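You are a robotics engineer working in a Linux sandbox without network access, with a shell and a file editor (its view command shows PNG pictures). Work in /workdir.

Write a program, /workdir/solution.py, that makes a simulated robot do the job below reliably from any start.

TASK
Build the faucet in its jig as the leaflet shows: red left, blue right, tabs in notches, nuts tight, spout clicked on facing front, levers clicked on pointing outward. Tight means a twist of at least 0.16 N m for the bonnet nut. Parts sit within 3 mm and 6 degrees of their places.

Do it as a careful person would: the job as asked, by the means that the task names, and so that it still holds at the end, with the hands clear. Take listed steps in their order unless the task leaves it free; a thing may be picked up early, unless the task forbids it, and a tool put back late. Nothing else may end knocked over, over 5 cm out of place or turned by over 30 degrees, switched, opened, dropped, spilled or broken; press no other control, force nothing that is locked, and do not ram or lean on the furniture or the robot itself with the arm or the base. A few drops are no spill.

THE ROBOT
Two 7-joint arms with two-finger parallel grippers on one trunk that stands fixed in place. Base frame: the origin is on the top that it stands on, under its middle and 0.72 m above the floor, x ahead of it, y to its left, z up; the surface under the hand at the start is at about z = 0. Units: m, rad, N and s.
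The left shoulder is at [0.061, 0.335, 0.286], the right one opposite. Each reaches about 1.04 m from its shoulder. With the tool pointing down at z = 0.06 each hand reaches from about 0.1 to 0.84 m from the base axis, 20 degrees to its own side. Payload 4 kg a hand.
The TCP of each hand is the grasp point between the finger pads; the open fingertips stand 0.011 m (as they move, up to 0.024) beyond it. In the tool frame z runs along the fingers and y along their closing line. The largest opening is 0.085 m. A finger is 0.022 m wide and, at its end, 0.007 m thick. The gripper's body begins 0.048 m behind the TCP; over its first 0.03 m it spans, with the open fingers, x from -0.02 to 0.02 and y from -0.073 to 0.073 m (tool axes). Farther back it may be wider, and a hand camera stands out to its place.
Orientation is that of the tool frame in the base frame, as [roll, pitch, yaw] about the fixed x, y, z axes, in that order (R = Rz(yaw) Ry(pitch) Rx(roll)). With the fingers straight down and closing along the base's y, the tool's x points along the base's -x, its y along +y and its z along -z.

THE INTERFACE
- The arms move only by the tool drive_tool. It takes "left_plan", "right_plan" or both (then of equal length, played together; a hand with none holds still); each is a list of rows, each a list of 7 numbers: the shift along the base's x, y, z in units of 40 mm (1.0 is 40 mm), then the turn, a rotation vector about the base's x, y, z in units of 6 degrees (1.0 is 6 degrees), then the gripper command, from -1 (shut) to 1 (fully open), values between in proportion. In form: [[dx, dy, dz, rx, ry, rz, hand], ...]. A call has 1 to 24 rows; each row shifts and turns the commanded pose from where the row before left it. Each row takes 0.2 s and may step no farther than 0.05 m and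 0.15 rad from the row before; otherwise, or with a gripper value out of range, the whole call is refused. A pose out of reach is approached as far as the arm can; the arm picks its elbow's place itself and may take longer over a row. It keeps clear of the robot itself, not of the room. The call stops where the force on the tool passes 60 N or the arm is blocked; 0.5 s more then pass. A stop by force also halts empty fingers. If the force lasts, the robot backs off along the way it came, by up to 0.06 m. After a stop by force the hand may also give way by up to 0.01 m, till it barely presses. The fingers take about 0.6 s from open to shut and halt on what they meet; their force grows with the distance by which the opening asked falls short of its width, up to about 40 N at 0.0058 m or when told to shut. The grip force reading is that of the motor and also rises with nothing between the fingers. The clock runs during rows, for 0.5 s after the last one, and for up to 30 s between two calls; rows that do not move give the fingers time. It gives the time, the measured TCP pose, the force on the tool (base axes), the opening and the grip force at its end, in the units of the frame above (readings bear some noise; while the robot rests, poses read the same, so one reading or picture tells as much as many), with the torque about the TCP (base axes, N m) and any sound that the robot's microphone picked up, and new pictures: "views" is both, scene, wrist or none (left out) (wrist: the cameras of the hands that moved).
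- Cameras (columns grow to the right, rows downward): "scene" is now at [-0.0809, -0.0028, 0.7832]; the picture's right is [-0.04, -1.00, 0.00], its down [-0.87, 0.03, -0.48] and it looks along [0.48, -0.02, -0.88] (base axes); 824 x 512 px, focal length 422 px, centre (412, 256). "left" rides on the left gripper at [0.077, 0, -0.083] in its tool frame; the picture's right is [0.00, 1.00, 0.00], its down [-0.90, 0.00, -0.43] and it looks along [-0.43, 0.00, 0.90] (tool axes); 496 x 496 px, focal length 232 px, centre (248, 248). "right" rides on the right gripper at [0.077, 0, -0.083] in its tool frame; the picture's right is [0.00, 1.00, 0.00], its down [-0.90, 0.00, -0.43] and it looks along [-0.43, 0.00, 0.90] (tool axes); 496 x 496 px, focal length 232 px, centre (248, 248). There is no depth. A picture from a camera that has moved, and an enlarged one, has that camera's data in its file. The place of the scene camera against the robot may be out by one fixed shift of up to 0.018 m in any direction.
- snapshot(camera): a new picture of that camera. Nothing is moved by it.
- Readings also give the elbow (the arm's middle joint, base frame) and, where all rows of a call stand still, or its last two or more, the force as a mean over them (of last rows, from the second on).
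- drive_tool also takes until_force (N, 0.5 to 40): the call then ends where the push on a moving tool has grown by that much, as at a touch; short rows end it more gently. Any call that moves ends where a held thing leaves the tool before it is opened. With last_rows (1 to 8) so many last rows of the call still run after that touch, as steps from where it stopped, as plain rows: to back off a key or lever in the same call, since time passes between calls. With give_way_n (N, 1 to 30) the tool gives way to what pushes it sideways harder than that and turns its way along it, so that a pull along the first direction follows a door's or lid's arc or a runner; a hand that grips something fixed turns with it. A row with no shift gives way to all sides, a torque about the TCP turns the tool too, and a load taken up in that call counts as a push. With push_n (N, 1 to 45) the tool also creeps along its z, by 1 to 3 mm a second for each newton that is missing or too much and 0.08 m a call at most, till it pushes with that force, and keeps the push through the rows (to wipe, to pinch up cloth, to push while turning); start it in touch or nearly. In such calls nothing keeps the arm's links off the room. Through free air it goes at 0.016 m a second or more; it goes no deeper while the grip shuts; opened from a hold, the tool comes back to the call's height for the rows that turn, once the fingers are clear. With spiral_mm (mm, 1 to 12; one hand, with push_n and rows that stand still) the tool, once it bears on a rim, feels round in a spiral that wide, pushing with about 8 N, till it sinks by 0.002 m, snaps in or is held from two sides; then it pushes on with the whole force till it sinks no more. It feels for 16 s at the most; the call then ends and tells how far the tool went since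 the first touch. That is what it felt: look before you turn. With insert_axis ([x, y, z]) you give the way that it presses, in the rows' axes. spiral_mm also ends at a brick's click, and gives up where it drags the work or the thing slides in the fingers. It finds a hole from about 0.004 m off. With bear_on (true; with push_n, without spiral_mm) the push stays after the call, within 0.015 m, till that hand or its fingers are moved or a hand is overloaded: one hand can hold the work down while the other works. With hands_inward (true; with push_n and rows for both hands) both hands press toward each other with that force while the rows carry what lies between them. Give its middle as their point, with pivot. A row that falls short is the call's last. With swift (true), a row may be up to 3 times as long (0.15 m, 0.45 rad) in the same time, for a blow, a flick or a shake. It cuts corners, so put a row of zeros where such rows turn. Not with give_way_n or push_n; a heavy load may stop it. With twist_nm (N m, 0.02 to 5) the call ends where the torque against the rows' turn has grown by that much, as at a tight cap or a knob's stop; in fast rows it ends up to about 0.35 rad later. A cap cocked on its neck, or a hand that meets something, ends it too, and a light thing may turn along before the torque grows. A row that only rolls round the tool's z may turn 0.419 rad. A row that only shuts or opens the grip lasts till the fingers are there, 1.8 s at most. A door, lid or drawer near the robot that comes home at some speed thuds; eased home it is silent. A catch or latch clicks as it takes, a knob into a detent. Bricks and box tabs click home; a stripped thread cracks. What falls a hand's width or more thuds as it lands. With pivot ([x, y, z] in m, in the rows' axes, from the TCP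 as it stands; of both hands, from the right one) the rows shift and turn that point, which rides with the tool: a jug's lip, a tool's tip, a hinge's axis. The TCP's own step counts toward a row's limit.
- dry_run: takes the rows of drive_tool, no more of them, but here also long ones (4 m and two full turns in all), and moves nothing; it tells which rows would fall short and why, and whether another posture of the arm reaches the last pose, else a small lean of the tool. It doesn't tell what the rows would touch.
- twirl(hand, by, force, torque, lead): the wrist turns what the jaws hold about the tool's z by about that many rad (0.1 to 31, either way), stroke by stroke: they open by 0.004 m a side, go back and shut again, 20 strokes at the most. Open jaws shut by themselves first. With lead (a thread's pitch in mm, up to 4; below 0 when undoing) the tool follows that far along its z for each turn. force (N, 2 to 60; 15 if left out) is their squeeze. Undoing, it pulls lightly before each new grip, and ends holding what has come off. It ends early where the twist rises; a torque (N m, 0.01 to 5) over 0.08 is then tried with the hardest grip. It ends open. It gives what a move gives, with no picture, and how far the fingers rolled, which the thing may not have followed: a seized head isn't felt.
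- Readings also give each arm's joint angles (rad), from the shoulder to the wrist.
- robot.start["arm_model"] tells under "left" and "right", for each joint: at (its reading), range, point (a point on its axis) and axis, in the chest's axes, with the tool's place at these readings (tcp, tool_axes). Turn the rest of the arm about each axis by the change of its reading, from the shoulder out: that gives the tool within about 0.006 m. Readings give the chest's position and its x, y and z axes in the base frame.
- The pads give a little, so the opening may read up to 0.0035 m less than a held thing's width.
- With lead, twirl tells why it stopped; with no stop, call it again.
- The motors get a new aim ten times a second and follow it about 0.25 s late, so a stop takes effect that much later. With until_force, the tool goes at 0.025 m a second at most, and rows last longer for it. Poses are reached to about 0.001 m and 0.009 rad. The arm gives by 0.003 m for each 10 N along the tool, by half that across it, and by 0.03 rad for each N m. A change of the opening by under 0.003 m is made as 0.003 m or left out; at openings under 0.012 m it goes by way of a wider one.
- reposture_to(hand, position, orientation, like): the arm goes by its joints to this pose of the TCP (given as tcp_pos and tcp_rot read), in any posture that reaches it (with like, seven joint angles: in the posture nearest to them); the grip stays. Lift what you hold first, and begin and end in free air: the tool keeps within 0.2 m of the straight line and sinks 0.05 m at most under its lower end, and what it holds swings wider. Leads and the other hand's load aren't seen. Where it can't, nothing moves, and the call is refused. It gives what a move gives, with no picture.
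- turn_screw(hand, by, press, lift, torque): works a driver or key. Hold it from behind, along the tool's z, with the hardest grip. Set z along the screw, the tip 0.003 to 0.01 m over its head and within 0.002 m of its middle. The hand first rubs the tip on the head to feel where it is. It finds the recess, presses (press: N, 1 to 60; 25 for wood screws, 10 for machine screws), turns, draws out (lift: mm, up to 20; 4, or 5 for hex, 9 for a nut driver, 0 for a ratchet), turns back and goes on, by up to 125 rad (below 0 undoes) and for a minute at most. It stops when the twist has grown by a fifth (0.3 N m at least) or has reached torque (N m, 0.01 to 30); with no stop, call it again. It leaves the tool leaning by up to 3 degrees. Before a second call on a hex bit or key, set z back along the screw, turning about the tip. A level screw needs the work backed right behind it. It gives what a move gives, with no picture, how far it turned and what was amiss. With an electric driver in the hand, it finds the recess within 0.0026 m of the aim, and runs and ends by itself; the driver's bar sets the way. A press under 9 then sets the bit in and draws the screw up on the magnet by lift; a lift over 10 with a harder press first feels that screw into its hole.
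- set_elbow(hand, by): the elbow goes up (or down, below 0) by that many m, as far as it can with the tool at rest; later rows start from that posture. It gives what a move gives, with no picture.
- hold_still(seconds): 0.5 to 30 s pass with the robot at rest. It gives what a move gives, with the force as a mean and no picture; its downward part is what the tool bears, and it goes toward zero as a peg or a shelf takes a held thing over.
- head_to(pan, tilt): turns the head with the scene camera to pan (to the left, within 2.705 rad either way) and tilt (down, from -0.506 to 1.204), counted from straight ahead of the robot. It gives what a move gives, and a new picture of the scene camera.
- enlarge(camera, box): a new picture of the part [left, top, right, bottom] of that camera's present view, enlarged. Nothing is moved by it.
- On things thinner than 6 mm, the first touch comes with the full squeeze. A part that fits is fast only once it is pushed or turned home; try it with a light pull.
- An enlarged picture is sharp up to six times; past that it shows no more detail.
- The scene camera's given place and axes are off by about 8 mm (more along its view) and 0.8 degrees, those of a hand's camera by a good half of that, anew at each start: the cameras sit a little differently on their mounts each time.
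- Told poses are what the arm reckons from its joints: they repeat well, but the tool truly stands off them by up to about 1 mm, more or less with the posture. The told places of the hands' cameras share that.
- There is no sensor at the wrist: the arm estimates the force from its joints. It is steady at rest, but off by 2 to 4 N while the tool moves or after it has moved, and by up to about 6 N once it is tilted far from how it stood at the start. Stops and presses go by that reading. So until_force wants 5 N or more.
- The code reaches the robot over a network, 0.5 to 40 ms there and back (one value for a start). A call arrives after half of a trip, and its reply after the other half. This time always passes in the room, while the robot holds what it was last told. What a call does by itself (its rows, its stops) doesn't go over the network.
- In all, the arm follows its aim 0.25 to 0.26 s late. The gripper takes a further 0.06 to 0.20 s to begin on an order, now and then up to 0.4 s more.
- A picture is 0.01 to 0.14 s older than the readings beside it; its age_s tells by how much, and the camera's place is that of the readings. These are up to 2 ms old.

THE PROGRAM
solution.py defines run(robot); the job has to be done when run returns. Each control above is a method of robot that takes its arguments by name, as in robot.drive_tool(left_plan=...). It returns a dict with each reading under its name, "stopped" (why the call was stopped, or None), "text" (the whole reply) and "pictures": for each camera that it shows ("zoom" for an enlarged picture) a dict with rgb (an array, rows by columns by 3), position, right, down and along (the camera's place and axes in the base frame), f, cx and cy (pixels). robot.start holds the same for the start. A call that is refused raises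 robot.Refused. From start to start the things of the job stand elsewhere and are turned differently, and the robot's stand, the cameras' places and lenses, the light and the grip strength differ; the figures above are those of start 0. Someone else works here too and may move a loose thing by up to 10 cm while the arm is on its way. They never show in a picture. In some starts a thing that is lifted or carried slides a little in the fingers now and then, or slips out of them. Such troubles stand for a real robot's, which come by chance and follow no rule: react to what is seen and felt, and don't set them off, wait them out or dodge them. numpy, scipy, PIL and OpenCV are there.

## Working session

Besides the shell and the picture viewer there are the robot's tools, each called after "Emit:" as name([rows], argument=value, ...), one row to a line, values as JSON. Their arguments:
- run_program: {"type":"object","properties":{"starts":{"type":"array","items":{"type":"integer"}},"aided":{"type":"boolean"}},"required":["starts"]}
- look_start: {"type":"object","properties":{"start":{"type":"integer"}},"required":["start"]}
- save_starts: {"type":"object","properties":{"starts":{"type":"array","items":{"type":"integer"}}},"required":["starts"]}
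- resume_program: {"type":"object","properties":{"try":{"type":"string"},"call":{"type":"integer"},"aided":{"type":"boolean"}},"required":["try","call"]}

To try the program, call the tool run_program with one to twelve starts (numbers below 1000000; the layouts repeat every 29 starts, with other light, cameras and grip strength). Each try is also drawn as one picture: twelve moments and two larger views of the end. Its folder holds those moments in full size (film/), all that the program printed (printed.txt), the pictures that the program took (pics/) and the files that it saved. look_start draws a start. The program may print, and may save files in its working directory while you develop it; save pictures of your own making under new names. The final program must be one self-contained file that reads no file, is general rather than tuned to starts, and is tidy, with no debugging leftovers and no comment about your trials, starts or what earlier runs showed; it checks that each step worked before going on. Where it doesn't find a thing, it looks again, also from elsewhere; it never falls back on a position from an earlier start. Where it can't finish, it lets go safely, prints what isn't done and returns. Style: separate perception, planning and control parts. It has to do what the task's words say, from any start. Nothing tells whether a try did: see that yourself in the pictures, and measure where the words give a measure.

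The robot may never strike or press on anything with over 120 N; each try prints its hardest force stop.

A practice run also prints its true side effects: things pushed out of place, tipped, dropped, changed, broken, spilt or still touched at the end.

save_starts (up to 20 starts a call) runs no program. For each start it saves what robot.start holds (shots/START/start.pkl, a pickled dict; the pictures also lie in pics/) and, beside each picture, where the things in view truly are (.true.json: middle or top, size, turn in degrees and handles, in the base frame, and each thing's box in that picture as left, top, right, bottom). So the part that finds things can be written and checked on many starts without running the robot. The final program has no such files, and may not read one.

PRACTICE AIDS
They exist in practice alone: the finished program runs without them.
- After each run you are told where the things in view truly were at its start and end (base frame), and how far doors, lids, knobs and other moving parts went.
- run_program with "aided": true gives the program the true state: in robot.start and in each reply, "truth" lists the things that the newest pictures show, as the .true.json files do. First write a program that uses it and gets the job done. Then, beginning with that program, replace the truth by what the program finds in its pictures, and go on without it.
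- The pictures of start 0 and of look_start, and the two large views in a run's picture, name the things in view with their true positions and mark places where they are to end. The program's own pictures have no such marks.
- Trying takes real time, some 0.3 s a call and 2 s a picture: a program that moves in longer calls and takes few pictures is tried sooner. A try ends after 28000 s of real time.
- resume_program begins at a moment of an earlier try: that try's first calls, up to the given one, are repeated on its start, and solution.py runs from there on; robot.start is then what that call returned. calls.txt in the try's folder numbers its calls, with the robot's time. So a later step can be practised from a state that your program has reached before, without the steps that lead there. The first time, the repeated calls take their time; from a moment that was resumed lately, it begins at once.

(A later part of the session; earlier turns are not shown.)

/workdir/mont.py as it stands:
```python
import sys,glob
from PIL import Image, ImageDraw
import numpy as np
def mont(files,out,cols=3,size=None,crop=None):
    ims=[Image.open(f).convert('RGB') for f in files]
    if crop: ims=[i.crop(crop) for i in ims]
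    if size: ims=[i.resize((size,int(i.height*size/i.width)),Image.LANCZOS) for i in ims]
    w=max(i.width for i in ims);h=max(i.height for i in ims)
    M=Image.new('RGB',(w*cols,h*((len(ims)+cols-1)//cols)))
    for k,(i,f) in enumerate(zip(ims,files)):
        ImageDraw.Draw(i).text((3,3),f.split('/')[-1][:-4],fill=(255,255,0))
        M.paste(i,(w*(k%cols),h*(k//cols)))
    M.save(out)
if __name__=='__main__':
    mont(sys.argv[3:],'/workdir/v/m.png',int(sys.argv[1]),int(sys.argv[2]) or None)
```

View /workdir/v/m1.png

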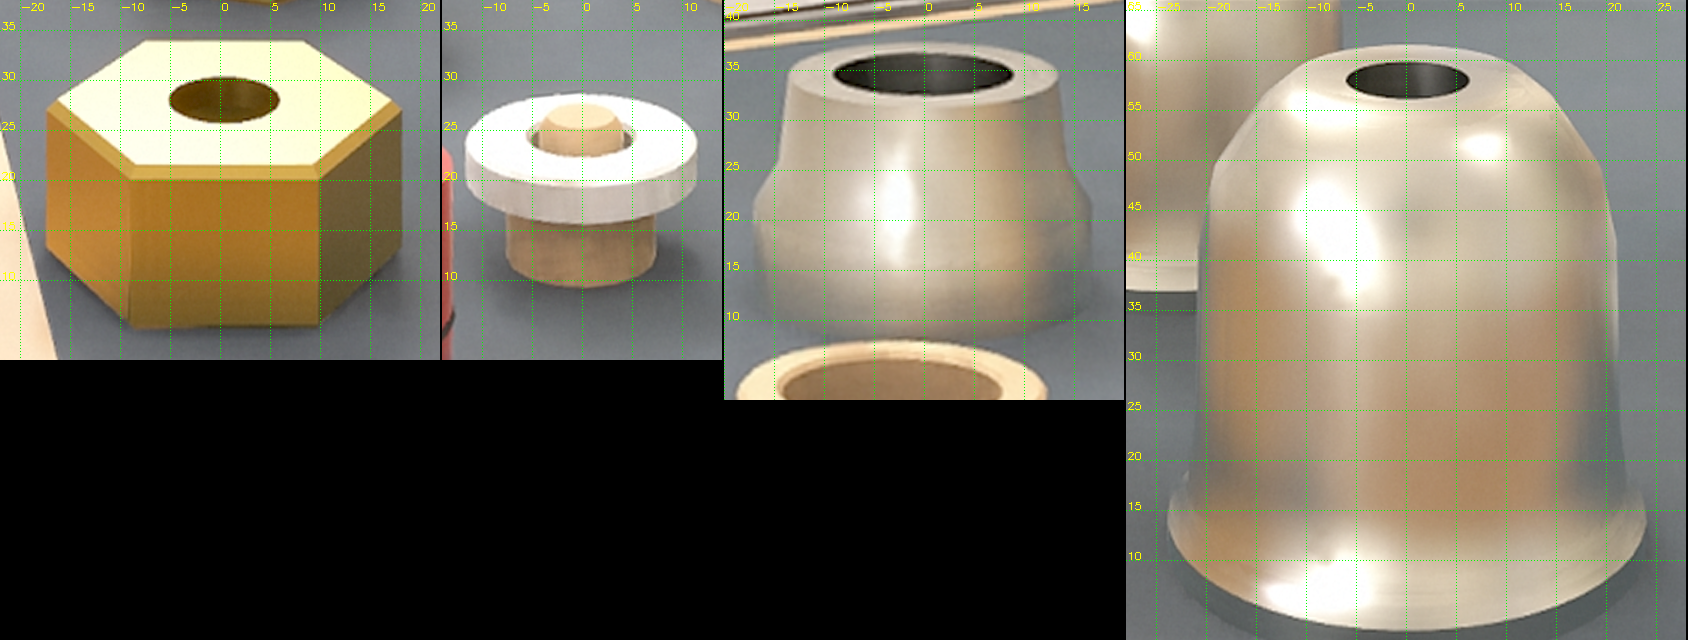

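View /workdir/v/m.png

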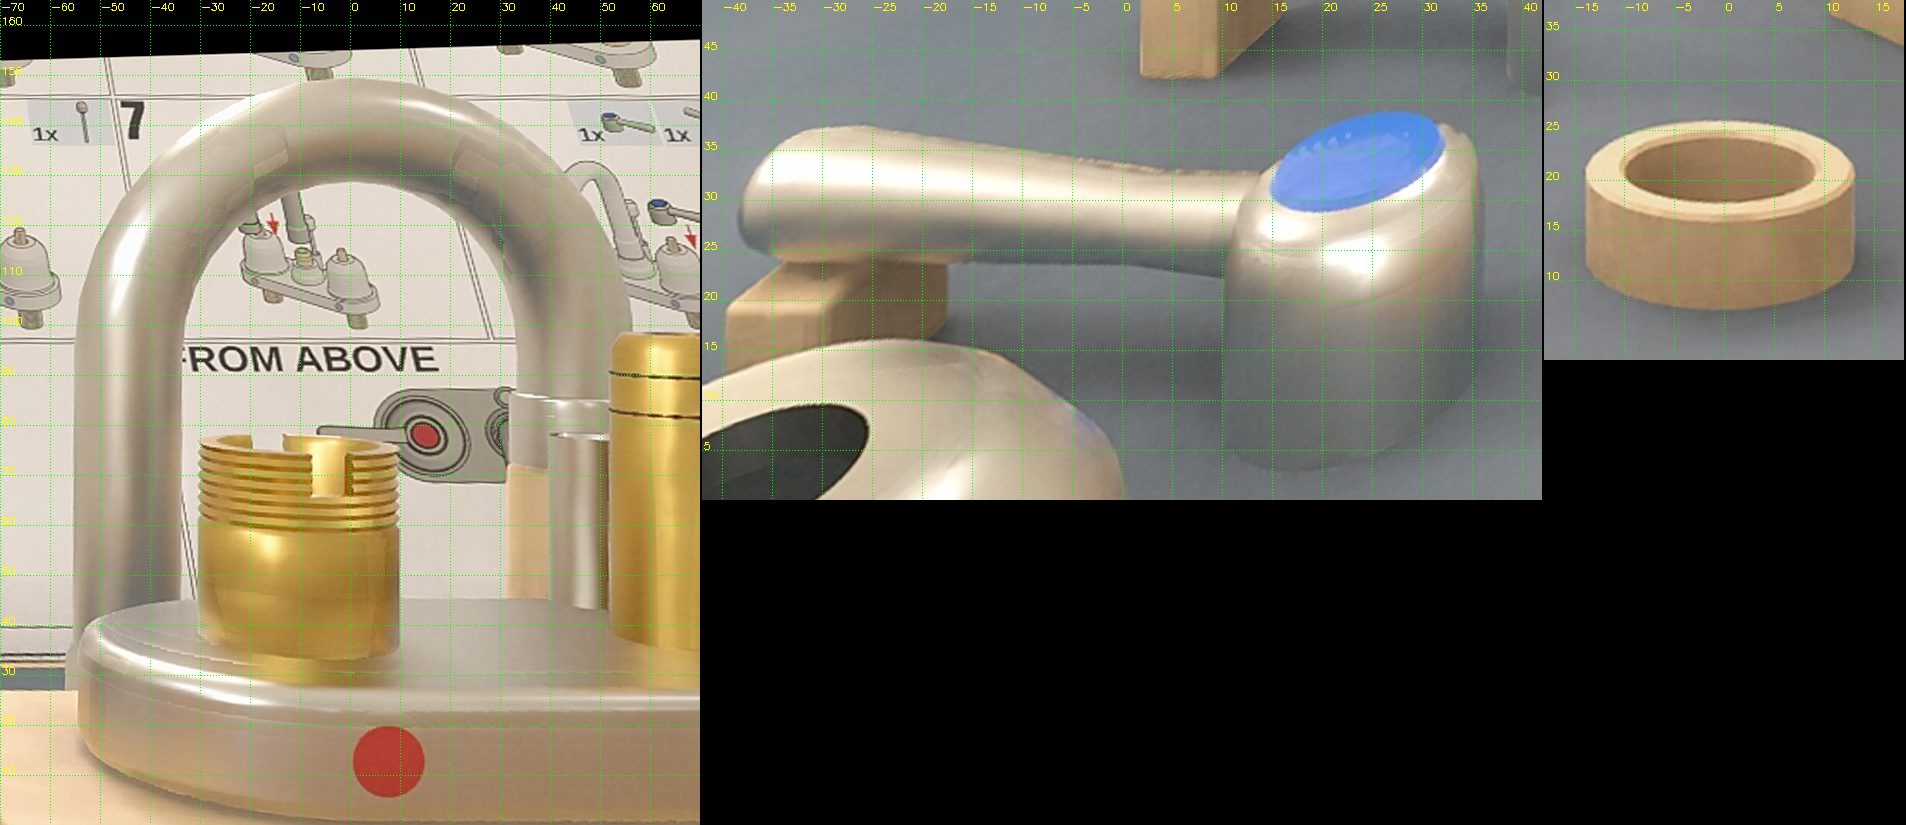

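```bash
cd /workdir
cat > lib.py <<'E'
import numpy as np, pickle
from scipy.spatial.transform import Rotation as Rot
np.set_printoptions(precision=4,suppress=True,linewidth=150)
d=np.radians
DOWN=np.diag([-1.,1.,-1.])
CAM_P=np.array([0.077,0,-0.083])
CAM_R=np.array([[0,1,0],[-0.9025,0,-0.4307],[-0.4307,0,0.9025]]).T
def Rz(a): return Rot.from_rotvec([0,0,a]).as_matrix()
def Ry(a): return Rot.from_rotvec([0,a,0]).as_matrix()
def ori(yaw,pitch=0): return Rz(yaw)@Ry(-pitch)@DOWN
REC=[]
STD=('time_s','left_','right_','chest','head','left joints','right joints')
def extra(r): return [l for l in r['text'].split('\n') if not l.startswith(STD)]
class Arm:
    def __init__(s,robot,hand):
        s.r=robot;s.h=hand;s.last=robot.start;s.grip=min(1,2*robot.start[hand+'_opening']/0.085-1)
        if robot.start[hand+'_grip_force']>5: s.grip=-1
        s.yaw=0;s.sync();s.pitch=0
        s.yaw=s.uyaw()
    def uyaw(s):
        x=-s.R[:,0];a=np.arctan2(-s.R[0,1],s.R[1,1]);c=d(130) if s.h=='left' else d(-130)
        return (a-c+np.pi)%(2*np.pi)-np.pi+c
    def sync(s): s.cp=s.p;s.cR=s.R
    @property
    def p(s): return np.array(s.last[s.h+'_tcp_pos'])
    @property
    def R(s): return Rot.from_euler('xyz',s.last[s.h+'_tcp_rot']).as_matrix()
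    @property
    def F(s): return np.array(s.last[s.h+'_ft_force'])
    @property
    def q(s): return np.array(s.last[s.h+'_joint angles'])
    def st(s,tag=''):
        l=s.last;print(tag,'t',l['time_s'],s.p*1000,'rot',np.degrees(Rot.from_matrix(s.R@ori(s.yaw,s.pitch).T).as_rotvec()).round(1),'F',s.F,'T',l[s.h+'_wrist_torque'],'w',l[s.h+'_opening'],'gf',l[s.h+'_grip_force'],extra(l))
    def drive(s,rows,**k):
        s.last=s.r.drive_tool(**{s.h+'_plan':[list(map(float,r)) for r in rows]},**k)
        for r in rows:
            s.cp=s.cp+np.array(r[:3])*.04;s.cR=Rot.from_rotvec(np.array(r[3:6])*d(6)).as_matrix()@s.cR
        if s.last['stopped'] or 'push_n' in k or 'give_way_n' in k or 'out of reach' in s.last['text']: s.sync()
        if 'out of reach' in s.last['text']: print('SHORT',extra(s.last))
        return s.last
    def move(s,p=None,yaw=None,pitch=None,w=None,step=0.04,astep=0.13,**k):
        if w is not None: s.grip=float(np.clip(2*w/0.085-1,-1,1))
        yaw=s.yaw if yaw is None else yaw; pitch=s.pitch if pitch is None else pitch
        dp=np.zeros(3) if p is None else np.array(p)-s.cp
        n=int(max(1,np.ceil(np.linalg.norm(dp)/step),np.ceil(np.hypot(yaw-s.yaw,pitch-s.pitch)/astep)))
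        rows=[];R=s.cR
        for t in np.arange(1,n+1)/n:
            Rn=ori(s.yaw+t*(yaw-s.yaw),s.pitch+t*(pitch-s.pitch))
            rows.append([*(dp/n/0.04),*(Rot.from_matrix(Rn@R.T).as_rotvec()/d(6)),s.grip]);R=Rn
        for i in range(0,n,24):
            s.drive(rows[i:i+24],**k)
            if s.last['stopped']: break
        s.yaw=yaw;s.pitch=pitch
        return s.last
    def hold(s,n=1,**k): return s.drive([[0]*6+[s.grip]]*n,**k)
    def open(s,w): s.grip=float(np.clip(2*w/0.085-1,-1,1));s.hold()
    def up(s,z): s.move([*s.cp[:2],z])
    def look(s,target,yaw,pitch,dist):
        pitch=pitch-np.arcsin(0.4307);R=ori(yaw,pitch)
        s.move(np.array(target)-dist*(R@CAM_R[:,2])-R@CAM_P,yaw,pitch)
    def rec(s,tag,pt,half):
        c=s.p+s.R@CAM_P;A=s.R@CAM_R
        v=A.T@(np.array(pt)-c);u=248+232*v[:2]/v[2];h=int(min(247,max(232*half/v[2],30)))
        x0=int(np.clip(u[0]-h,0,496-2*h));y0=int(np.clip(u[1]-h,0,496-2*h))
        r=s.r.enlarge(camera=s.h,box=[x0,y0,x0+2*h,y0+2*h])
        z=r['pictures']['zoom'];z.update(tag=tag,tp=s.p,tR=s.R,pt=np.array(pt),hand=s.h,opening=s.last[s.h+'_opening'],truth=r.get('truth'))
        REC.append(z);pickle.dump(REC,open('rec.pkl','wb'))
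        return z
    def inhand(s,tag,z=0.03,half=0.035): s.rec(tag,s.p+s.R@[0,0,z],half)
E
cat > solution.py <<'E'
import sys; sys.path.insert(0,'/workdir')
from lib import *
def run(robot):
    L=Arm(robot,'left');R=Arm(robot,'right')
    R.move([0.35,-0.4,0.42])
    def pick(tag,p,yaw,w,safe=0.17):
        L.move([*p[:2],safe],yaw,0,w=w);L.move([*p[:2],p[2]+0.03]);L.move(p,step=0.01);L.hold();L.st(tag+' at')
        L.open(0);L.st(tag+' shut');L.move([*p[:2],p[2]+0.02],step=0.01);L.up(safe);L.st('lifted');L.inhand(tag)
    for c,yaw,x in (((0.564,0.170,0.0),16,0.369),((0.667,0.112,0.012),65,0.471)):
        pick('cart',[c[0],c[1],c[2]+0.058],d(yaw),0.03)
        L.move([x,0.062,0.17],d(90));L.move([x,0.062,0.153],step=0.01);L.hold();L.st('over');L.inhand('cart over',0.05)
        L.move([x,0.062,0.118],step=0.005,until_force=6);L.st('down')
        L.hold(3,push_n=8);L.st('pushed')
        L.open(0.03);L.up(0.17);L.rec('seated',[x,0.062,0.1],0.03)
    for y,x in ((0.082,0.471),(0.017,0.369)):
        pick('ring',[0.63,y,0.0185+0.0236],0,0.04)
        L.move([x,0.062,0.17],0);L.move([x,0.062,0.15],step=0.01);L.hold();L.st('over');L.inhand('ring over',0.025,0.025)
        L.move([x,0.062,0.108],step=0.005,until_force=6);L.st('down')
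        L.open(0.04);L.up(0.17);L.rec('seated',[x,0.062,0.1],0.03)
    pick('nut',[0.713,0.091,0.012+0.005+0.0232],d(19+90-60),0.05)
    x=0.471
    L.move([x,0.062,0.17],0);L.move([x,0.062,0.156],step=0.01);L.hold();L.st('over');L.inhand('nut over',0.025,0.03)
    L.move([x,0.062,0.1],step=0.005,until_force=6);L.st('down')
E
```

```text
(no output)
```

Emit:
run_program(starts=[1], aided=true)

```text
start 1: the program ran to its end; ended at 90 s after 80 calls; force stops 0; side effects: fc nut0 is still touched; picture: runs/009_start1/film.png
truly, at the start (base frame, m): red valve cartridge middle [0.667, 0.112, 0.042], turned -25.0 degrees; packing ring middle [0.63, 0.082, 0.022], turned 180.0 degrees; handle bell middle [0.265, 0.077, 0.035], turned 180.0 degrees; blue valve cartridge middle [0.564, 0.17, 0.03], turned 106.0 degrees; packing ring middle [0.63, 0.017, 0.022], turned 180.0 degrees; handle bell middle [0.265, -0.008, 0.035], turned 180.0 degrees; spout collar middle [0.538, -0.033, 0.023], turned 106.0 degrees; lift rod middle [0.64, -0.053, 0.051], turned -180.0 degrees; bonnet nut middle [0.713, 0.091, 0.02], turned 19.0 degrees; red dot lever middle [0.135, 0.053, 0.024], turned 90.0 degrees; bonnet nut middle [0.695, 0.012, 0.02], turned 180.0 degrees; blue dot lever middle [0.195, 0.053, 0.024], turned -90.0 degrees; gooseneck spout middle [0.415, -0.058, 0.082], turned -90.0 degrees; faucet body middle [0.42, 0.062, 0.06], turned 180.0 degrees; leaflet middle [0.406, -0.274, 0.133], turned -180.0 degrees; faucet parts board middle [0.42, -0.008, 0.036], turned 180.0 degrees
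truly, at the end (base frame, m): red valve cartridge middle [0.471, 0.062, 0.105], turned 0.0 degrees; packing ring middle [0.472, 0.061, 0.104], turned -153.0 degrees; handle bell middle [0.265, 0.077, 0.035], turned 180.0 degrees; blue valve cartridge middle [0.369, 0.062, 0.105], turned 180.0 degrees; packing ring middle [0.369, 0.062, 0.103], turned 180.0 degrees; handle bell middle [0.265, -0.008, 0.035], turned 180.0 degrees; spout collar middle [0.538, -0.033, 0.023], turned 106.0 degrees; lift rod middle [0.64, -0.053, 0.051], turned -180.0 degrees; bonnet nut middle [0.471, 0.062, 0.101], turned -30.0 degrees; red dot lever middle [0.135, 0.053, 0.024], turned 90.0 degrees; bonnet nut middle [0.695, 0.012, 0.02], turned 180.0 degrees; blue dot lever middle [0.195, 0.053, 0.024], turned -90.0 degrees; gooseneck spout middle [0.415, -0.058, 0.082], turned -90.0 degrees; faucet body middle [0.419, 0.062, 0.06], turned 180.0 degrees; faucet parts board middle [0.42, -0.008, 0.036], turned 180.0 degrees; leaflet middle [0.406, -0.274, 0.133], turned -180.0 degrees
["stopped in row 6 (left hand): the force on the tool changed by as much as was asked; the commanded pose now lies on the row's line, as far along as the tool got"]
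pushed t 37.6 [471.2  62.  129.4] rot [-0.2  0.2 -0.1] F [-5.6  2.2 10.1] T [-0.14, -0.26, -0.09] w 0.0088 gf 43.2 []
ring at t 46.0 [629.1  81.9  36.3] rot [-0. -0.  0.] F [ 0.2  0.3 -0.3] T [-0.09, -0.15, 0.01] w 0.0405 gf 0.1 []
ring shut t 47.2 [629.1  81.9  36.3] rot [-0. -0.  0.] F [ 0.   0.1 -0.2] T [-0.09, -0.2, 0.0] w 0.0228 gf 42.6 []
lifted t 49.4 [629.8  82.1 164. ] rot [-0.1 -0.   0. ] F [-1.3 -0.6 -1.4] T [0.22, -0.4, 0.06] w 0.0228 gf 42.8 []
over t 52.8 [470.5  61.6 144.1] rot [-0. -0.  0.] F [-1.6 -0.2  0.5] T [0.05, -0.25, 0.0] w 0.0218 gf 42.8 []
down t 54.5 [470.9  61.4 125.4] rot [-0.1 -0.   0. ] F [-0.7  0.7 -1.2] T [-0.19, -0.12, 0.07] w 0.0218 gf 42.7 ["stopped in row 6 (left hand): the force on the tool changed by as much as was asked; the commanded pose now lies on the row's line, as far along as the tool got"]
ring at t 61.6 [629.6  17.8  42.7] rot [-0.1 -0.   0. ] F [-2.2  0.8 -1.1] T [-0.25, -0.44, 0.15] w 0.0405 gf 0.0 []
ring shut t 62.7 [629.6  17.7  42.8] rot [-0.1 -0.   0. ] F [-2.2  0.6 -0.7] T [-0.24, -0.43, 0.15] w 0.0231 gf 42.9 []
lifted t 65.0 [628.9  17.5 171.4] rot [-0.2  0.  -0. ] F [-1.3  0.7 -1. ] T [-0.03, -0.22, 0.04] w 0.0231 gf 42.9 []
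over t 68.9 [368.3  62.4 150.5] rot [-0.1  0.  -0. ] F [ 0.2 -0.4 -1.6] T [-0.11, -0.06, 0.09] w 0.0231 gf 42.8 []
down t 71.0 [368.6  62.2 123.9] rot [-0.1  0.  -0.1] F [ 1.8 -0.8 -0.9] T [-0.03, 0.14, 0.17] w 0.0231 gf 42.8 ["stopped in row 7 (left hand): the force on the tool changed by as much as was asked; the commanded pose now lies on the row's line, as far along as the tool got"]
nut at t 80.4 [713.7  90.8  40.9] rot [ 0.1 -0.  -0. ] F [-1.2 -1.3 -1. ] T [0.13, -0.29, -0.06] w 0.05 gf 0.1 []
nut shut t 81.5 [713.7  90.8  40.7] rot [ 0.1 -0.  -0. ] F [-1.1 -1.6 -0.7] T [0.18, -0.3, -0.04] w 0.0309 gf 42.9 []
lifted t 83.8 [712.6  90.6 170.7] rot [ 0.1 -0.  -0. ] F [ 0.7  2.2 -2.3] T [-0.43, 0.0, 0.03] w 0.0309 gf 42.9 []
over t 87.6 [470.6  62.7 157. ] rot [ 0.  -0.2  0.3] F [ 0.3  0.  -2.7] T [-0.02, -0.22, 0.02] w 0.0309 gf 42.7 []
down t 90.0 [471.5  62.3 121.3] rot [ 0.  -0.2  0.4] F [ 0.7  0.1 -1.5] T [-0.13, -0.05, -0.04] w 0.0309 gf 43.0 ["stopped in row 10 (left hand): the force on the tool changed by as much as was asked; the commanded pose now lies on the row's line, as far along as the tool got"]
```

```bash
cd /workdir; head -18 runs/009_start1/printed.txt | cut -c1-210; python3 mont.py 5 380 runs/009_start1/pics/*zoom.png
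```

```text
cart at t 10.6 [563.5 169.4  58. ] rot [-0.   0.2 -0.1] F [ 0.1  1.5 -0.1] T [-0.26, 0.06, -0.02] w 0.0303 gf 0.1 []
cart shut t 11.7 [563.5 170.2  58. ] rot [-0.   0.2 -0.1] F [-0.4  0.8 -0.4] T [-0.17, -0.06, -0.02] w 0.0088 gf 42.8 []
lifted t 13.8 [563.6 170.3 171.1] rot [-0.   0.2 -0.1] F [-1.6 -0.2 -2. ] T [-0.03, -0.32, -0.03] w 0.0088 gf 42.7 []
over t 18.0 [368.9  61.9 153.3] rot [ 0.  -0.2  0.2] F [-1.2  1.2 -0.9] T [-0.29, -0.19, 0.16] w 0.0088 gf 43.1 []
down t 19.8 [368.9  61.4 134.2] rot [ 0.1 -0.1  0.1] F [-1.   0.1 -2.5] T [-0.06, -0.25, -0.01] w 0.0088 gf 42.6 ["stopped in row 6 (left hand): the force on the tool changed by as much as was asked; the comman
pushed t 21.0 [368.8  61.5 133.4] rot [ 0.1 -0.2  0.1] F [-2.7  1.7  8.5] T [0.14, -0.09, -0.01] w 0.0088 gf 42.8 []
cart at t 28.4 [667.1 112.5  65.2] rot [-0.   0.2  0. ] F [-0.3  0.4 -1.2] T [-0.07, -0.06, 0.03] w 0.0303 gf 0.0 []
cart shut t 29.5 [667.  112.2  65.7] rot [-0.   0.2  0. ] F [-0.2  0.3 -1.2] T [-0.06, -0.04, 0.05] w 0.0088 gf 42.7 []
lifted t 31.4 [666.9 112.3 166.4] rot [-0.   0.2  0. ] F [-0.3 -0.2 -4.1] T [0.01, -0.17, -0.05] w 0.0088 gf 43.0 []
over t 34.8 [471.   62.5 148.9] rot [-0.1  0.2 -0.1] F [ 0.3  0.4 -0.9] T [-0.14, -0.21, 0.15] w 0.0088 gf 42.9 []
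down t 36.5 [470.9  62.3 131.6] rot [ 0.   0.3 -0.1] F [-1.6  0.6 -4.9] T [-0.11, -0.36, -0.03] w 0.0088 gf 42.7 ["stopped in row 6 (left hand): the force on the tool changed by as much as was asked; the comman
pushed t 37.6 [471.2  62.  129.4] rot [-0.2  0.2 -0.1] F [-5.6  2.2 10.1] T [-0.14, -0.26, -0.09] w 0.0088 gf 43.2 []
ring at t 46.0 [629.1  81.9  36.3] rot [-0. -0.  0.] F [ 0.2  0.3 -0.3] T [-0.09, -0.15, 0.01] w 0.0405 gf 0.1 []
ring shut t 47.2 [629.1  81.9  36.3] rot [-0. -0.  0.] F [ 0.   0.1 -0.2] T [-0.09, -0.2, 0.0] w 0.0228 gf 42.6 []
lifted t 49.4 [629.8  82.1 164. ] rot [-0.1 -0.   0. ] F [-1.3 -0.6 -1.4] T [0.22, -0.4, 0.06] w 0.0228 gf 42.8 []
over t 52.8 [470.5  61.6 144.1] rot [-0. -0.  0.] F [-1.6 -0.2  0.5] T [0.05, -0.25, 0.0] w 0.0218 gf 42.8 []
down t 54.5 [470.9  61.4 125.4] rot [-0.1 -0.   0. ] F [-0.7  0.7 -1.2] T [-0.19, -0.12, 0.07] w 0.0218 gf 42.7 ["stopped in row 6 (left hand): the force on the tool changed by as much as was asked; the command
ring at t 61.6 [629.6  17.8  42.7] rot [-0.1 -0.   0. ] F [-2.2  0.8 -1.1] T [-0.25, -0.44, 0.15] w 0.0405 gf 0.0 []
```

View /workdir/v/m.png

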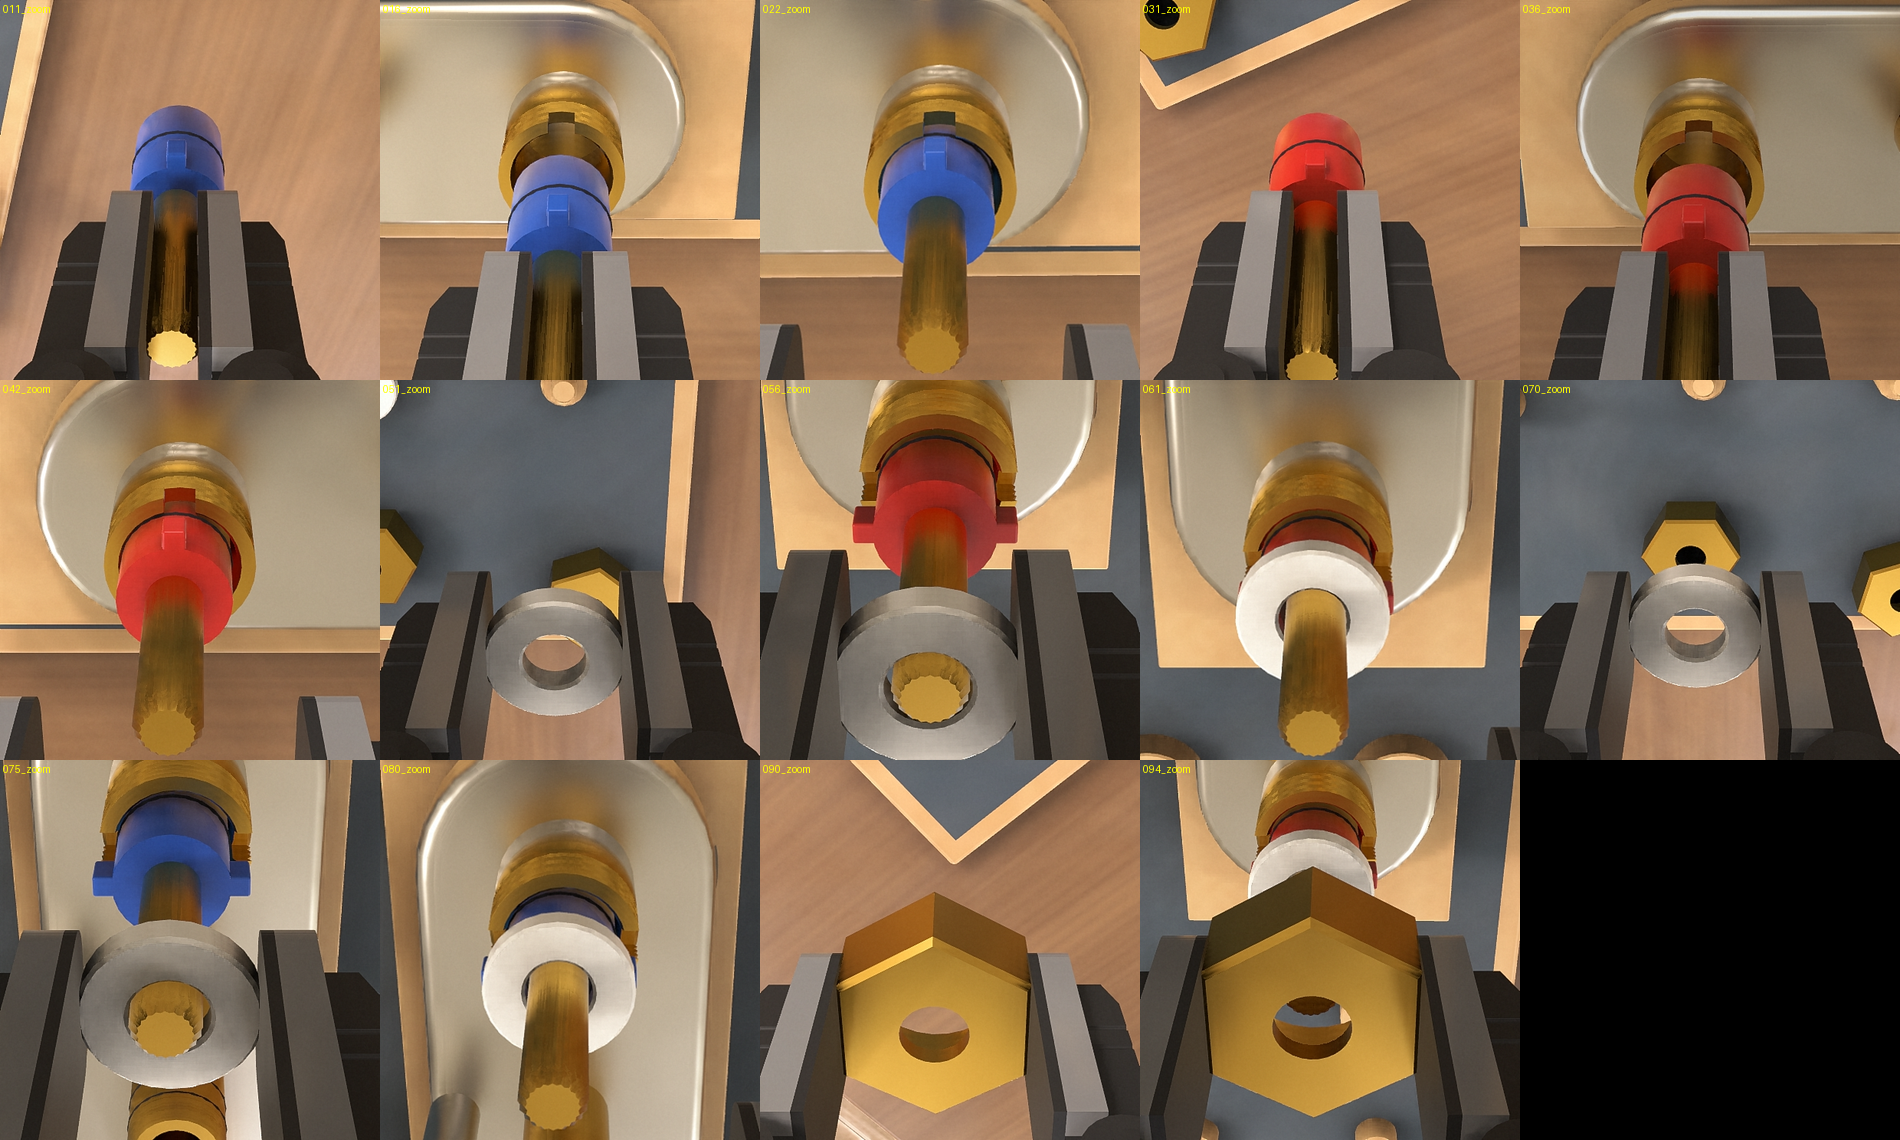

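```bash
cd /workdir; python3 - <<'E'
s=open('lib.py').read()
s=s.replace("        s.yaw=yaw;s.pitch=pitch\n","        s.yaw=yaw;s.pitch=pitch\n        if not k and np.linalg.norm(s.p-s.cp)>0.002: s.hold();s.cp=s.p\n")
s+='''    def twirl(s,**k):
        s.last=s.r.twirl(hand=s.h,**k);s.sync();s.yaw=s.uyaw();s.grip=2*s.last[s.h+'_opening']/0.085-1;s.st('twirl')
    def pick(L,tag,p,yaw,w,safe=0.17):
        L.move([*p[:2],safe],yaw,0,w=w);L.move([*p[:2],p[2]+0.03]);L.move(p,step=0.01);L.hold()
        L.open(0);L.st(tag+' shut');L.move([*p[:2],p[2]+0.02],step=0.01);L.up(safe)
'''
s=s.replace("extra(l))","[x[:150] for x in extra(l) if 'the commanded pose now' not in x])")
open('lib.py','w').write(s)
E
cat > solution.py <<'E'
import sys; sys.path.insert(0,'/workdir')
from lib import *
def run(robot):
    L=Arm(robot,'left');R=Arm(robot,'right')
    R.move([0.35,-0.4,0.42])
    for c,yaw,x in (((0.564,0.170,0.0),16,0.369),((0.667,0.112,0.012),65,0.471)):
        L.pick('cart',[c[0],c[1],c[2]+0.058],d(yaw),0.03)
        L.move([x,0.062,0.17],d(90));L.move([x,0.062,0.153],step=0.01);L.hold()
        L.move([x,0.062,0.118],step=0.005,until_force=6)
        for f in (12,18,25,32): L.hold(4,push_n=f);L.st('pushed')
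        L.open(0.03);L.up(0.17)
    for y,x in ((0.082,0.471),(0.017,0.369)):
        L.pick('ring',[0.63,y,0.0185+0.0236],0,0.04)
        L.move([x,0.062,0.17],0);L.move([x,0.062,0.15],step=0.01);L.hold()
        L.move([x,0.062,0.108],step=0.005,until_force=6);L.st('down')
        L.open(0.04);L.up(0.17)
    L.rec('seated',[x,0.062,0.1],0.03)
    L.pick('nut',[0.713,0.091,0.012+0.005+0.0232],d(19+90-60),0.05)
    x=0.471
    L.move([x,0.062,0.17],d(180));L.move([x,0.062,0.156],step=0.01);L.hold()
    L.move([x,0.062,0.1],step=0.005,until_force=6);L.st('down')
    L.inhand('nut',0.025)
    L.twirl(by=7,force=15,torque=0.2,lead=1.5)
    L.inhand('nut',0.025)
E
```

```text
(no output)
```

Emit:
run_program(starts=[1], aided=true)

```text
start 1: the program ran to its end; ended at 127 s after 78 calls; force stops 0; side effects: none; picture: runs/010_start1/film.png
truly, at the start (base frame, m): red valve cartridge middle [0.667, 0.112, 0.042], turned -25.0 degrees; packing ring middle [0.63, 0.082, 0.022], turned 180.0 degrees; handle bell middle [0.265, 0.077, 0.035], turned 180.0 degrees; blue valve cartridge middle [0.564, 0.17, 0.03], turned 106.0 degrees; packing ring middle [0.63, 0.017, 0.022], turned 180.0 degrees; handle bell middle [0.265, -0.008, 0.035], turned 180.0 degrees; spout collar middle [0.538, -0.033, 0.023], turned 106.0 degrees; lift rod middle [0.64, -0.053, 0.051], turned -180.0 degrees; bonnet nut middle [0.713, 0.091, 0.02], turned 19.0 degrees; red dot lever middle [0.135, 0.053, 0.024], turned 90.0 degrees; bonnet nut middle [0.695, 0.012, 0.02], turned 180.0 degrees; blue dot lever middle [0.195, 0.053, 0.024], turned -90.0 degrees; gooseneck spout middle [0.415, -0.058, 0.082], turned -90.0 degrees; faucet body middle [0.42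, 0.062, 0.06], turned 180.0 degrees; leaflet middle [0.406, -0.274, 0.133], turned -180.0 degrees; faucet parts board middle [0.42, -0.008, 0.036], turned 180.0 degrees
truly, at the end (base frame, m): red valve cartridge middle [0.471, 0.062, 0.094], turned 0.0 degrees; packing ring middle [0.471, 0.062, 0.092], turned 180.0 degrees; handle bell middle [0.265, 0.077, 0.035], turned 180.0 degrees; blue valve cartridge middle [0.369, 0.062, 0.094], turned 175.0 degrees; packing ring middle [0.369, 0.062, 0.092], turned 180.0 degrees; handle bell middle [0.265, -0.008, 0.035], turned 180.0 degrees; spout collar middle [0.538, -0.033, 0.023], turned 106.0 degrees; lift rod middle [0.64, -0.053, 0.051], turned -180.0 degrees; bonnet nut middle [0.471, 0.062, 0.093], turned 109.0 degrees; red dot lever middle [0.135, 0.053, 0.024], turned 90.0 degrees; bonnet nut middle [0.695, 0.012, 0.02], turned 180.0 degrees; blue dot lever middle [0.195, 0.053, 0.024], turned -90.0 degrees; gooseneck spout middle [0.415, -0.058, 0.082], turned -90.0 degrees; faucet body middle [0.42, 0.062, 0.06], turned 180.0 degrees; faucet parts board middle [0.42, -0.008, 0.036], turned 180.0 degrees; leaflet middle [0.406, -0.274, 0.133], turned -180.0 degrees
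cart shut t 9.5 [563.8 169.5  58.7] rot [-0.   0.1 -0. ] F [ 0.   0.6 -0.5] T [-0.11, -0.23, 0.03] w 0.0088 gf 43.4 []
pushed t 19.0 [368.9  61.3 129.7] rot [-0.  -0.1 -0.3] F [-4.7  2.6  9. ] T [-0.12, -0.25, 0.07] w 0.0088 gf 42.7 []
pushed t 20.4 [368.8  61.  126.1] rot [ 0.1 -0.2 -0.2] F [-6.6  2.8 16.9] T [0.05, -0.29, 0.11] w 0.0088 gf 42.6 []
pushed t 21.7 [368.6  61.  122.1] rot [-0.1 -0.2 -0.2] F [-7.5  3.3 23.8] T [0.05, -0.13, 0.01] w 0.0088 gf 42.8 []
pushed t 23.0 [368.5  60.2 116.3] rot [-0.3 -0.3 -0.3] F [-6.8  3.5 26.2] T [-0.21, 0.14, 0.03] w 0.0088 gf 42.9 []
cart shut t 32.6 [666.9 112.7  69.8] rot [0.2 0.1 0.3] F [ 0.4  0.2 -1.6] T [-0.19, -0.06, 0.04] w 0.0088 gf 42.6 []
pushed t 41.0 [471.1  62.3 132.3] rot [0.3 0.3 0.4] F [-3.2  1.3 11.3] T [0.25, 0.12, 0.05] w 0.0088 gf 43.3 []
pushed t 42.4 [471.3  62.2 124.4] rot [0.3 0.3 0.4] F [-3.4  2.3 10.1] T [0.05, 0.14, 0.1] w 0.0088 gf 42.8 []
pushed t 43.7 [471.1  62.2 121.9] rot [0.2 0.2 0.4] F [-9.5  5.5 24.7] T [0.05, 0.03, 0.12] w 0.0088 gf 42.4 []
pushed t 45.0 [471.3  61.2 116.7] rot [-0.   0.1  0.4] F [-7.7  3.8 26.5] T [0.11, 0.15, 0.09] w 0.0088 gf 42.9 []
ring shut t 55.2 [630.8  82.2  41.5] rot [ 0.1 -0.1 -0.1] F [-1.4  1.5  0.5] T [-0.34, -0.35, 0.06] w 0.0231 gf 42.6 []
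down t 64.7 [472.   62.3 113.1] rot [ 0.2 -0.3 -0.1] F [ 0.6 -0.2 -1.3] T [0.05, -0.11, 0.08] w 0.0231 gf 43.1 []
ring shut t 72.5 [629.7  17.2  42.2] rot [ 0.1  0.1 -0.1] F [ 2.  -0.2 -1.3] T [-0.04, 0.22, 0.17] w 0.0231 gf 42.8 []
down t 82.4 [369.3  61.6 113.3] rot [ 0.1  0.1 -0.1] F [-1.4  0.9  0.2] T [-0.12, -0.31, 0.02] w 0.0231 gf 42.7 []
nut shut t 92.5 [712.4  91.5  40. ] rot [ 0.  -0.1  0.1] F [ 0.6 -0.2 -0.5] T [-0.11, 0.03, 0.01] w 0.0309 gf 42.3 []
down t 103.1 [470.9  62.5 114.7] rot [0.2 0.1 0.2] F [-0.7  0.4  0. ] T [-0.07, -0.22, 0.13] w 0.0309 gf 43.2 []
twirl t 126.6 [470.5  62.2 113. ] rot [-0.1 -0.2 -0. ] F [-0.9 -0.4 -0.7] T [-0.09, -0.19, 0.08] w 0.0473 gf 0.0 ['fingers rolled: 6.999', 'strokes: 3']
```

```bash
cd /workdir; tail -4 runs/010_start1/calls.txt
cat > solution.py <<'E'
import sys; sys.path.insert(0,'/workdir')
from lib import *
def run(robot):
    L=Arm(robot,'left');R=Arm(robot,'right')
    L.twirl(by=25,force=15,torque=0.2,lead=1.5);print(L.last['text'])
    L.inhand('nut',0.025)
    print([t for t in L.last['truth'] if 'nut' in t['name']])
    L.up(0.17)
    L.pick('nut',[0.695,0.012,0.012+0.005+0.0232],d(90),0.05)
    x=0.369
    L.move([x,0.062,0.17],d(180));L.move([x,0.062,0.156],step=0.01);L.hold()
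    L.move([x,0.062,0.1],step=0.005,until_force=6);L.st('down')
    L.twirl(by=31,force=15,torque=0.25,lead=1.5)
    L.inhand('nut',0.025)
E
```

```text
75 103.1 s drive_tool
76 103.2 s enlarge
77 126.6 s twirl
78 126.6 s enlarge
```

Emit:
resume_program(try="010_start1", call=77, aided=true)

```text
start 1: the program crashed; ended at 190 s after 6 calls; force stops 0; side effects: none; picture: runs/011_start1/film.png
truly, at the start (base frame, m): red valve cartridge middle [0.667, 0.112, 0.042], turned -25.0 degrees; packing ring middle [0.63, 0.082, 0.022], turned 180.0 degrees; handle bell middle [0.265, 0.077, 0.035], turned 180.0 degrees; blue valve cartridge middle [0.564, 0.17, 0.03], turned 106.0 degrees; packing ring middle [0.63, 0.017, 0.022], turned 180.0 degrees; handle bell middle [0.265, -0.008, 0.035], turned 180.0 degrees; spout collar middle [0.538, -0.033, 0.023], turned 106.0 degrees; lift rod middle [0.64, -0.053, 0.051], turned -180.0 degrees; bonnet nut middle [0.713, 0.091, 0.02], turned 19.0 degrees; red dot lever middle [0.135, 0.053, 0.024], turned 90.0 degrees; bonnet nut middle [0.695, 0.012, 0.02], turned 180.0 degrees; blue dot lever middle [0.195, 0.053, 0.024], turned -90.0 degrees; gooseneck spout middle [0.415, -0.058, 0.082], turned -90.0 degrees; faucet body middle [0.42, 0.062, 0.06], turned 180.0 degrees; leaflet middle [0.406, -0.274, 0.133], turned -180.0 degrees; faucet parts board middle [0.42, -0.008, 0.036], turned 180.0 degrees
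truly, at the end (base frame, m): red valve cartridge middle [0.471, 0.062, 0.094], turned 0.0 degrees; packing ring middle [0.471, 0.062, 0.092], turned 180.0 degrees; handle bell middle [0.265, 0.077, 0.035], turned 180.0 degrees; blue valve cartridge middle [0.368, 0.062, 0.094], turned 175.0 degrees; packing ring middle [0.369, 0.062, 0.092], turned 180.0 degrees; handle bell middle [0.265, -0.008, 0.035], turned 180.0 degrees; spout collar middle [0.538, -0.033, 0.023], turned 106.0 degrees; lift rod middle [0.64, -0.053, 0.051], turned -180.0 degrees; bonnet nut middle [0.47, 0.062, 0.089], turned 89.0 degrees; red dot lever middle [0.135, 0.053, 0.024], turned 90.0 degrees; bonnet nut middle [0.695, 0.012, 0.02], turned 180.0 degrees; blue dot lever middle [0.195, 0.053, 0.024], turned -90.0 degrees; gooseneck spout middle [0.415, -0.058, 0.082], turned -90.0 degrees; faucet body middle [0.419, 0.062, 0.06], turned 180.0 degrees; faucet parts board middle [0.42, -0.008, 0.036], turned 180.0 degrees; leaflet middle [0.406, -0.274, 0.133], turned -180.0 degrees
 [-0.05, 2.16, -3.84]
left_wrist_torque: [-0.23, -0.27, 0.11]
left_opening: 0.0473
left_grip_force: 0.0
left_joint angles: [0.019, 0.895, -1.018, 1.618, 0.843, 1.121, 2.937]
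left_elbow: [0.3849, 0.3319, 0.553]
right_tcp_pos: [0.3497, -0.4003, 0.42]
right_tcp_rot: [-3.141, -0.003, -3.14]
right_ft_force: [-0.2, 0.1, 2.3]
right_mean force: [-0.2, 0.13, 2.25]
right_wrist_torque: [-0.03, 0.02, -0.04]
right_opening: 0.0853
right_grip_force: 0.0
right_joint angles: [-1.613, 0.295, -1.766, 1.504, 0.29, 1.693, 3.018]
right_elbow: [0.0421, -0.446, 0.6901]
chest position: [0.0002, 0.0002, 0.2858]
chest axes: [[1.0, 0.0, 0.0], [0.0, 1.0, 0.0], [0.0, 0.0, 1.0]]
head pan, tilt: [0.077, 1.035]
fingers rolled: 12.915
strokes: 5
[{'name': 'bonnet nut', 'centre': [0.47, 0.062, 0.089], 'size': [0.031, 0.036, 0.016], 'yaw': 89.0, 'tilt': 0, 'foot_top_z': [0.082, 0.097]}, {'name': 'bonnet nut', 'centre': [0.695, 0.012, 0.02], 'size': [0.031, 0.036, 0.016], 'yaw': 180.0, 'tilt': 0, 'foot_top_z': [0.012, 0.028]}]
SHORT ['left hand out of reach, approached as far as the arm can: row 4 (row 4: joint 6, 7 at its end (1 is at the shoulder); short by 0.008 m and 0.122 rad)']
SHORT ['left hand out of reach, approached as far as the arm can: row 1 (row 1: joint 6, 7 at its end (1 is at the shoulder); short by 0.009 m and 0.122 rad)']
Traceback (most recent call last):
  File "solution.py", line 9, in run
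    L.pick('nut',[0.695,0.012,0.012+0.005+0.0232],d(90),0.05)
    ~~~~~~^^^^^^^^^^^^^^^^^^^^^^^^^^^^^^^^^^^^^^^^^^^^^^^^^^^
  File "/workdir/lib.py", line 74, in pick
    L.move([*p[:2],safe],yaw,0,w=w);L.move([*p[:2],p[2]+0.03]);L.move(p,step=0.01);L.hold()
                                    ~~~~~~^^^^^^^^^^^^^^^^^^^^
  File "/workdir/lib.py", line 51, in move
    s.drive(rows[i:i+24],**k)
    ~~~~~~~^^^^^^^^^^^^^^^^^^
  File "/workdir/lib.py", line 35, in drive
    s.last=s.r.drive_tool(**{s.h+'_plan':[list(map(float,r)) for r in rows]},**k)
           ~~~~~~~~~~~~~~^^^^^^^^^^^^^^^^^^^^^^^^^^^^^^^^^^^^^^^^^^^^^^^^^^^^^^^^
Refused: row 1 steps farther than a row can; nothing moved
```

```bash
cd /workdir; head -c 900 runs/011_start1/printed.txt | head -4; python3 - <<'E'
s=open('lib.py').read()
s=s.replace("c=d(130) if s.h=='left' else d(-130)","c=(2.44-s.q[6])*(1 if s.h=='left' else -1)")
open('lib.py','w').write(s)
E
cat > solution.py <<'E'
import sys; sys.path.insert(0,'/workdir')
from lib import *
def run(robot):
    L=Arm(robot,'left');R=Arm(robot,'right')
    L.up(0.17)
    L.pick('nut',[0.695,0.012,0.012+0.005+0.0232],d(90),0.05,safe=0.16)
    x=0.369
    L.move([x,0.062,0.17],d(180));L.move([x,0.062,0.156],step=0.01);L.hold()
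    L.move([x,0.062,0.1],step=0.005,until_force=6);L.st('down')
    L.twirl(by=31,force=15,torque=0.25,lead=1.5);print([l for l in L.last['text'].split('\n') if not l.startswith(('left_','right_','chest'))])
    L.up(0.2)
    L.move([0.42,0.062,0.2],d(180));L.rec('nuts',[0.42,0.062,0.09],0.08)
    for y,x in ((0.077,0.471),(-0.008,0.369)):
        L.pick('bell',[0.265,y,0.012+0.016+0.0215],d(90),0.065,safe=0.2)
        L.move([x,0.062,0.19],d(180));L.move([x,0.062,0.167],step=0.01);L.hold();L.inhand('bell',0.015,0.04)
        L.move([x,0.062,0.095],step=0.005,until_force=6);L.st('down')
        L.open(0.06);L.up(0.2)
    L.pick('collar',[0.538,-0.033,0.012+0.003+0.023],d(0),0.05,safe=0.2)
    L.move([0.42,0.062,0.19],d(180));L.move([0.42,0.062,0.135],step=0.01);L.hold();L.inhand('collar',0.015,0.04)
    L.move([0.42,0.062,0.085],step=0.005,until_force=6);L.st('down')
    L.inhand('collar',0.015,0.04)
    L.open(0.045);L.up(0.2);L.rec('nuts',[0.42,0.062,0.09],0.08)
E
```

```text
twirl t 186.5 [470.4  62.2 109.8] rot [ 0.5 -0.4  0. ] F [-0.2  2.2 -3.8] T [-0.23, -0.27, 0.11] w 0.0473 gf 0.0 ['fingers rolled: 12.915', 'strokes: 5']
time_s: 186.5
left_tcp_pos: [0.4704, 0.0622, 0.1098]
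left_tcp_rot: [3.131, -0.004, 2.082]
```

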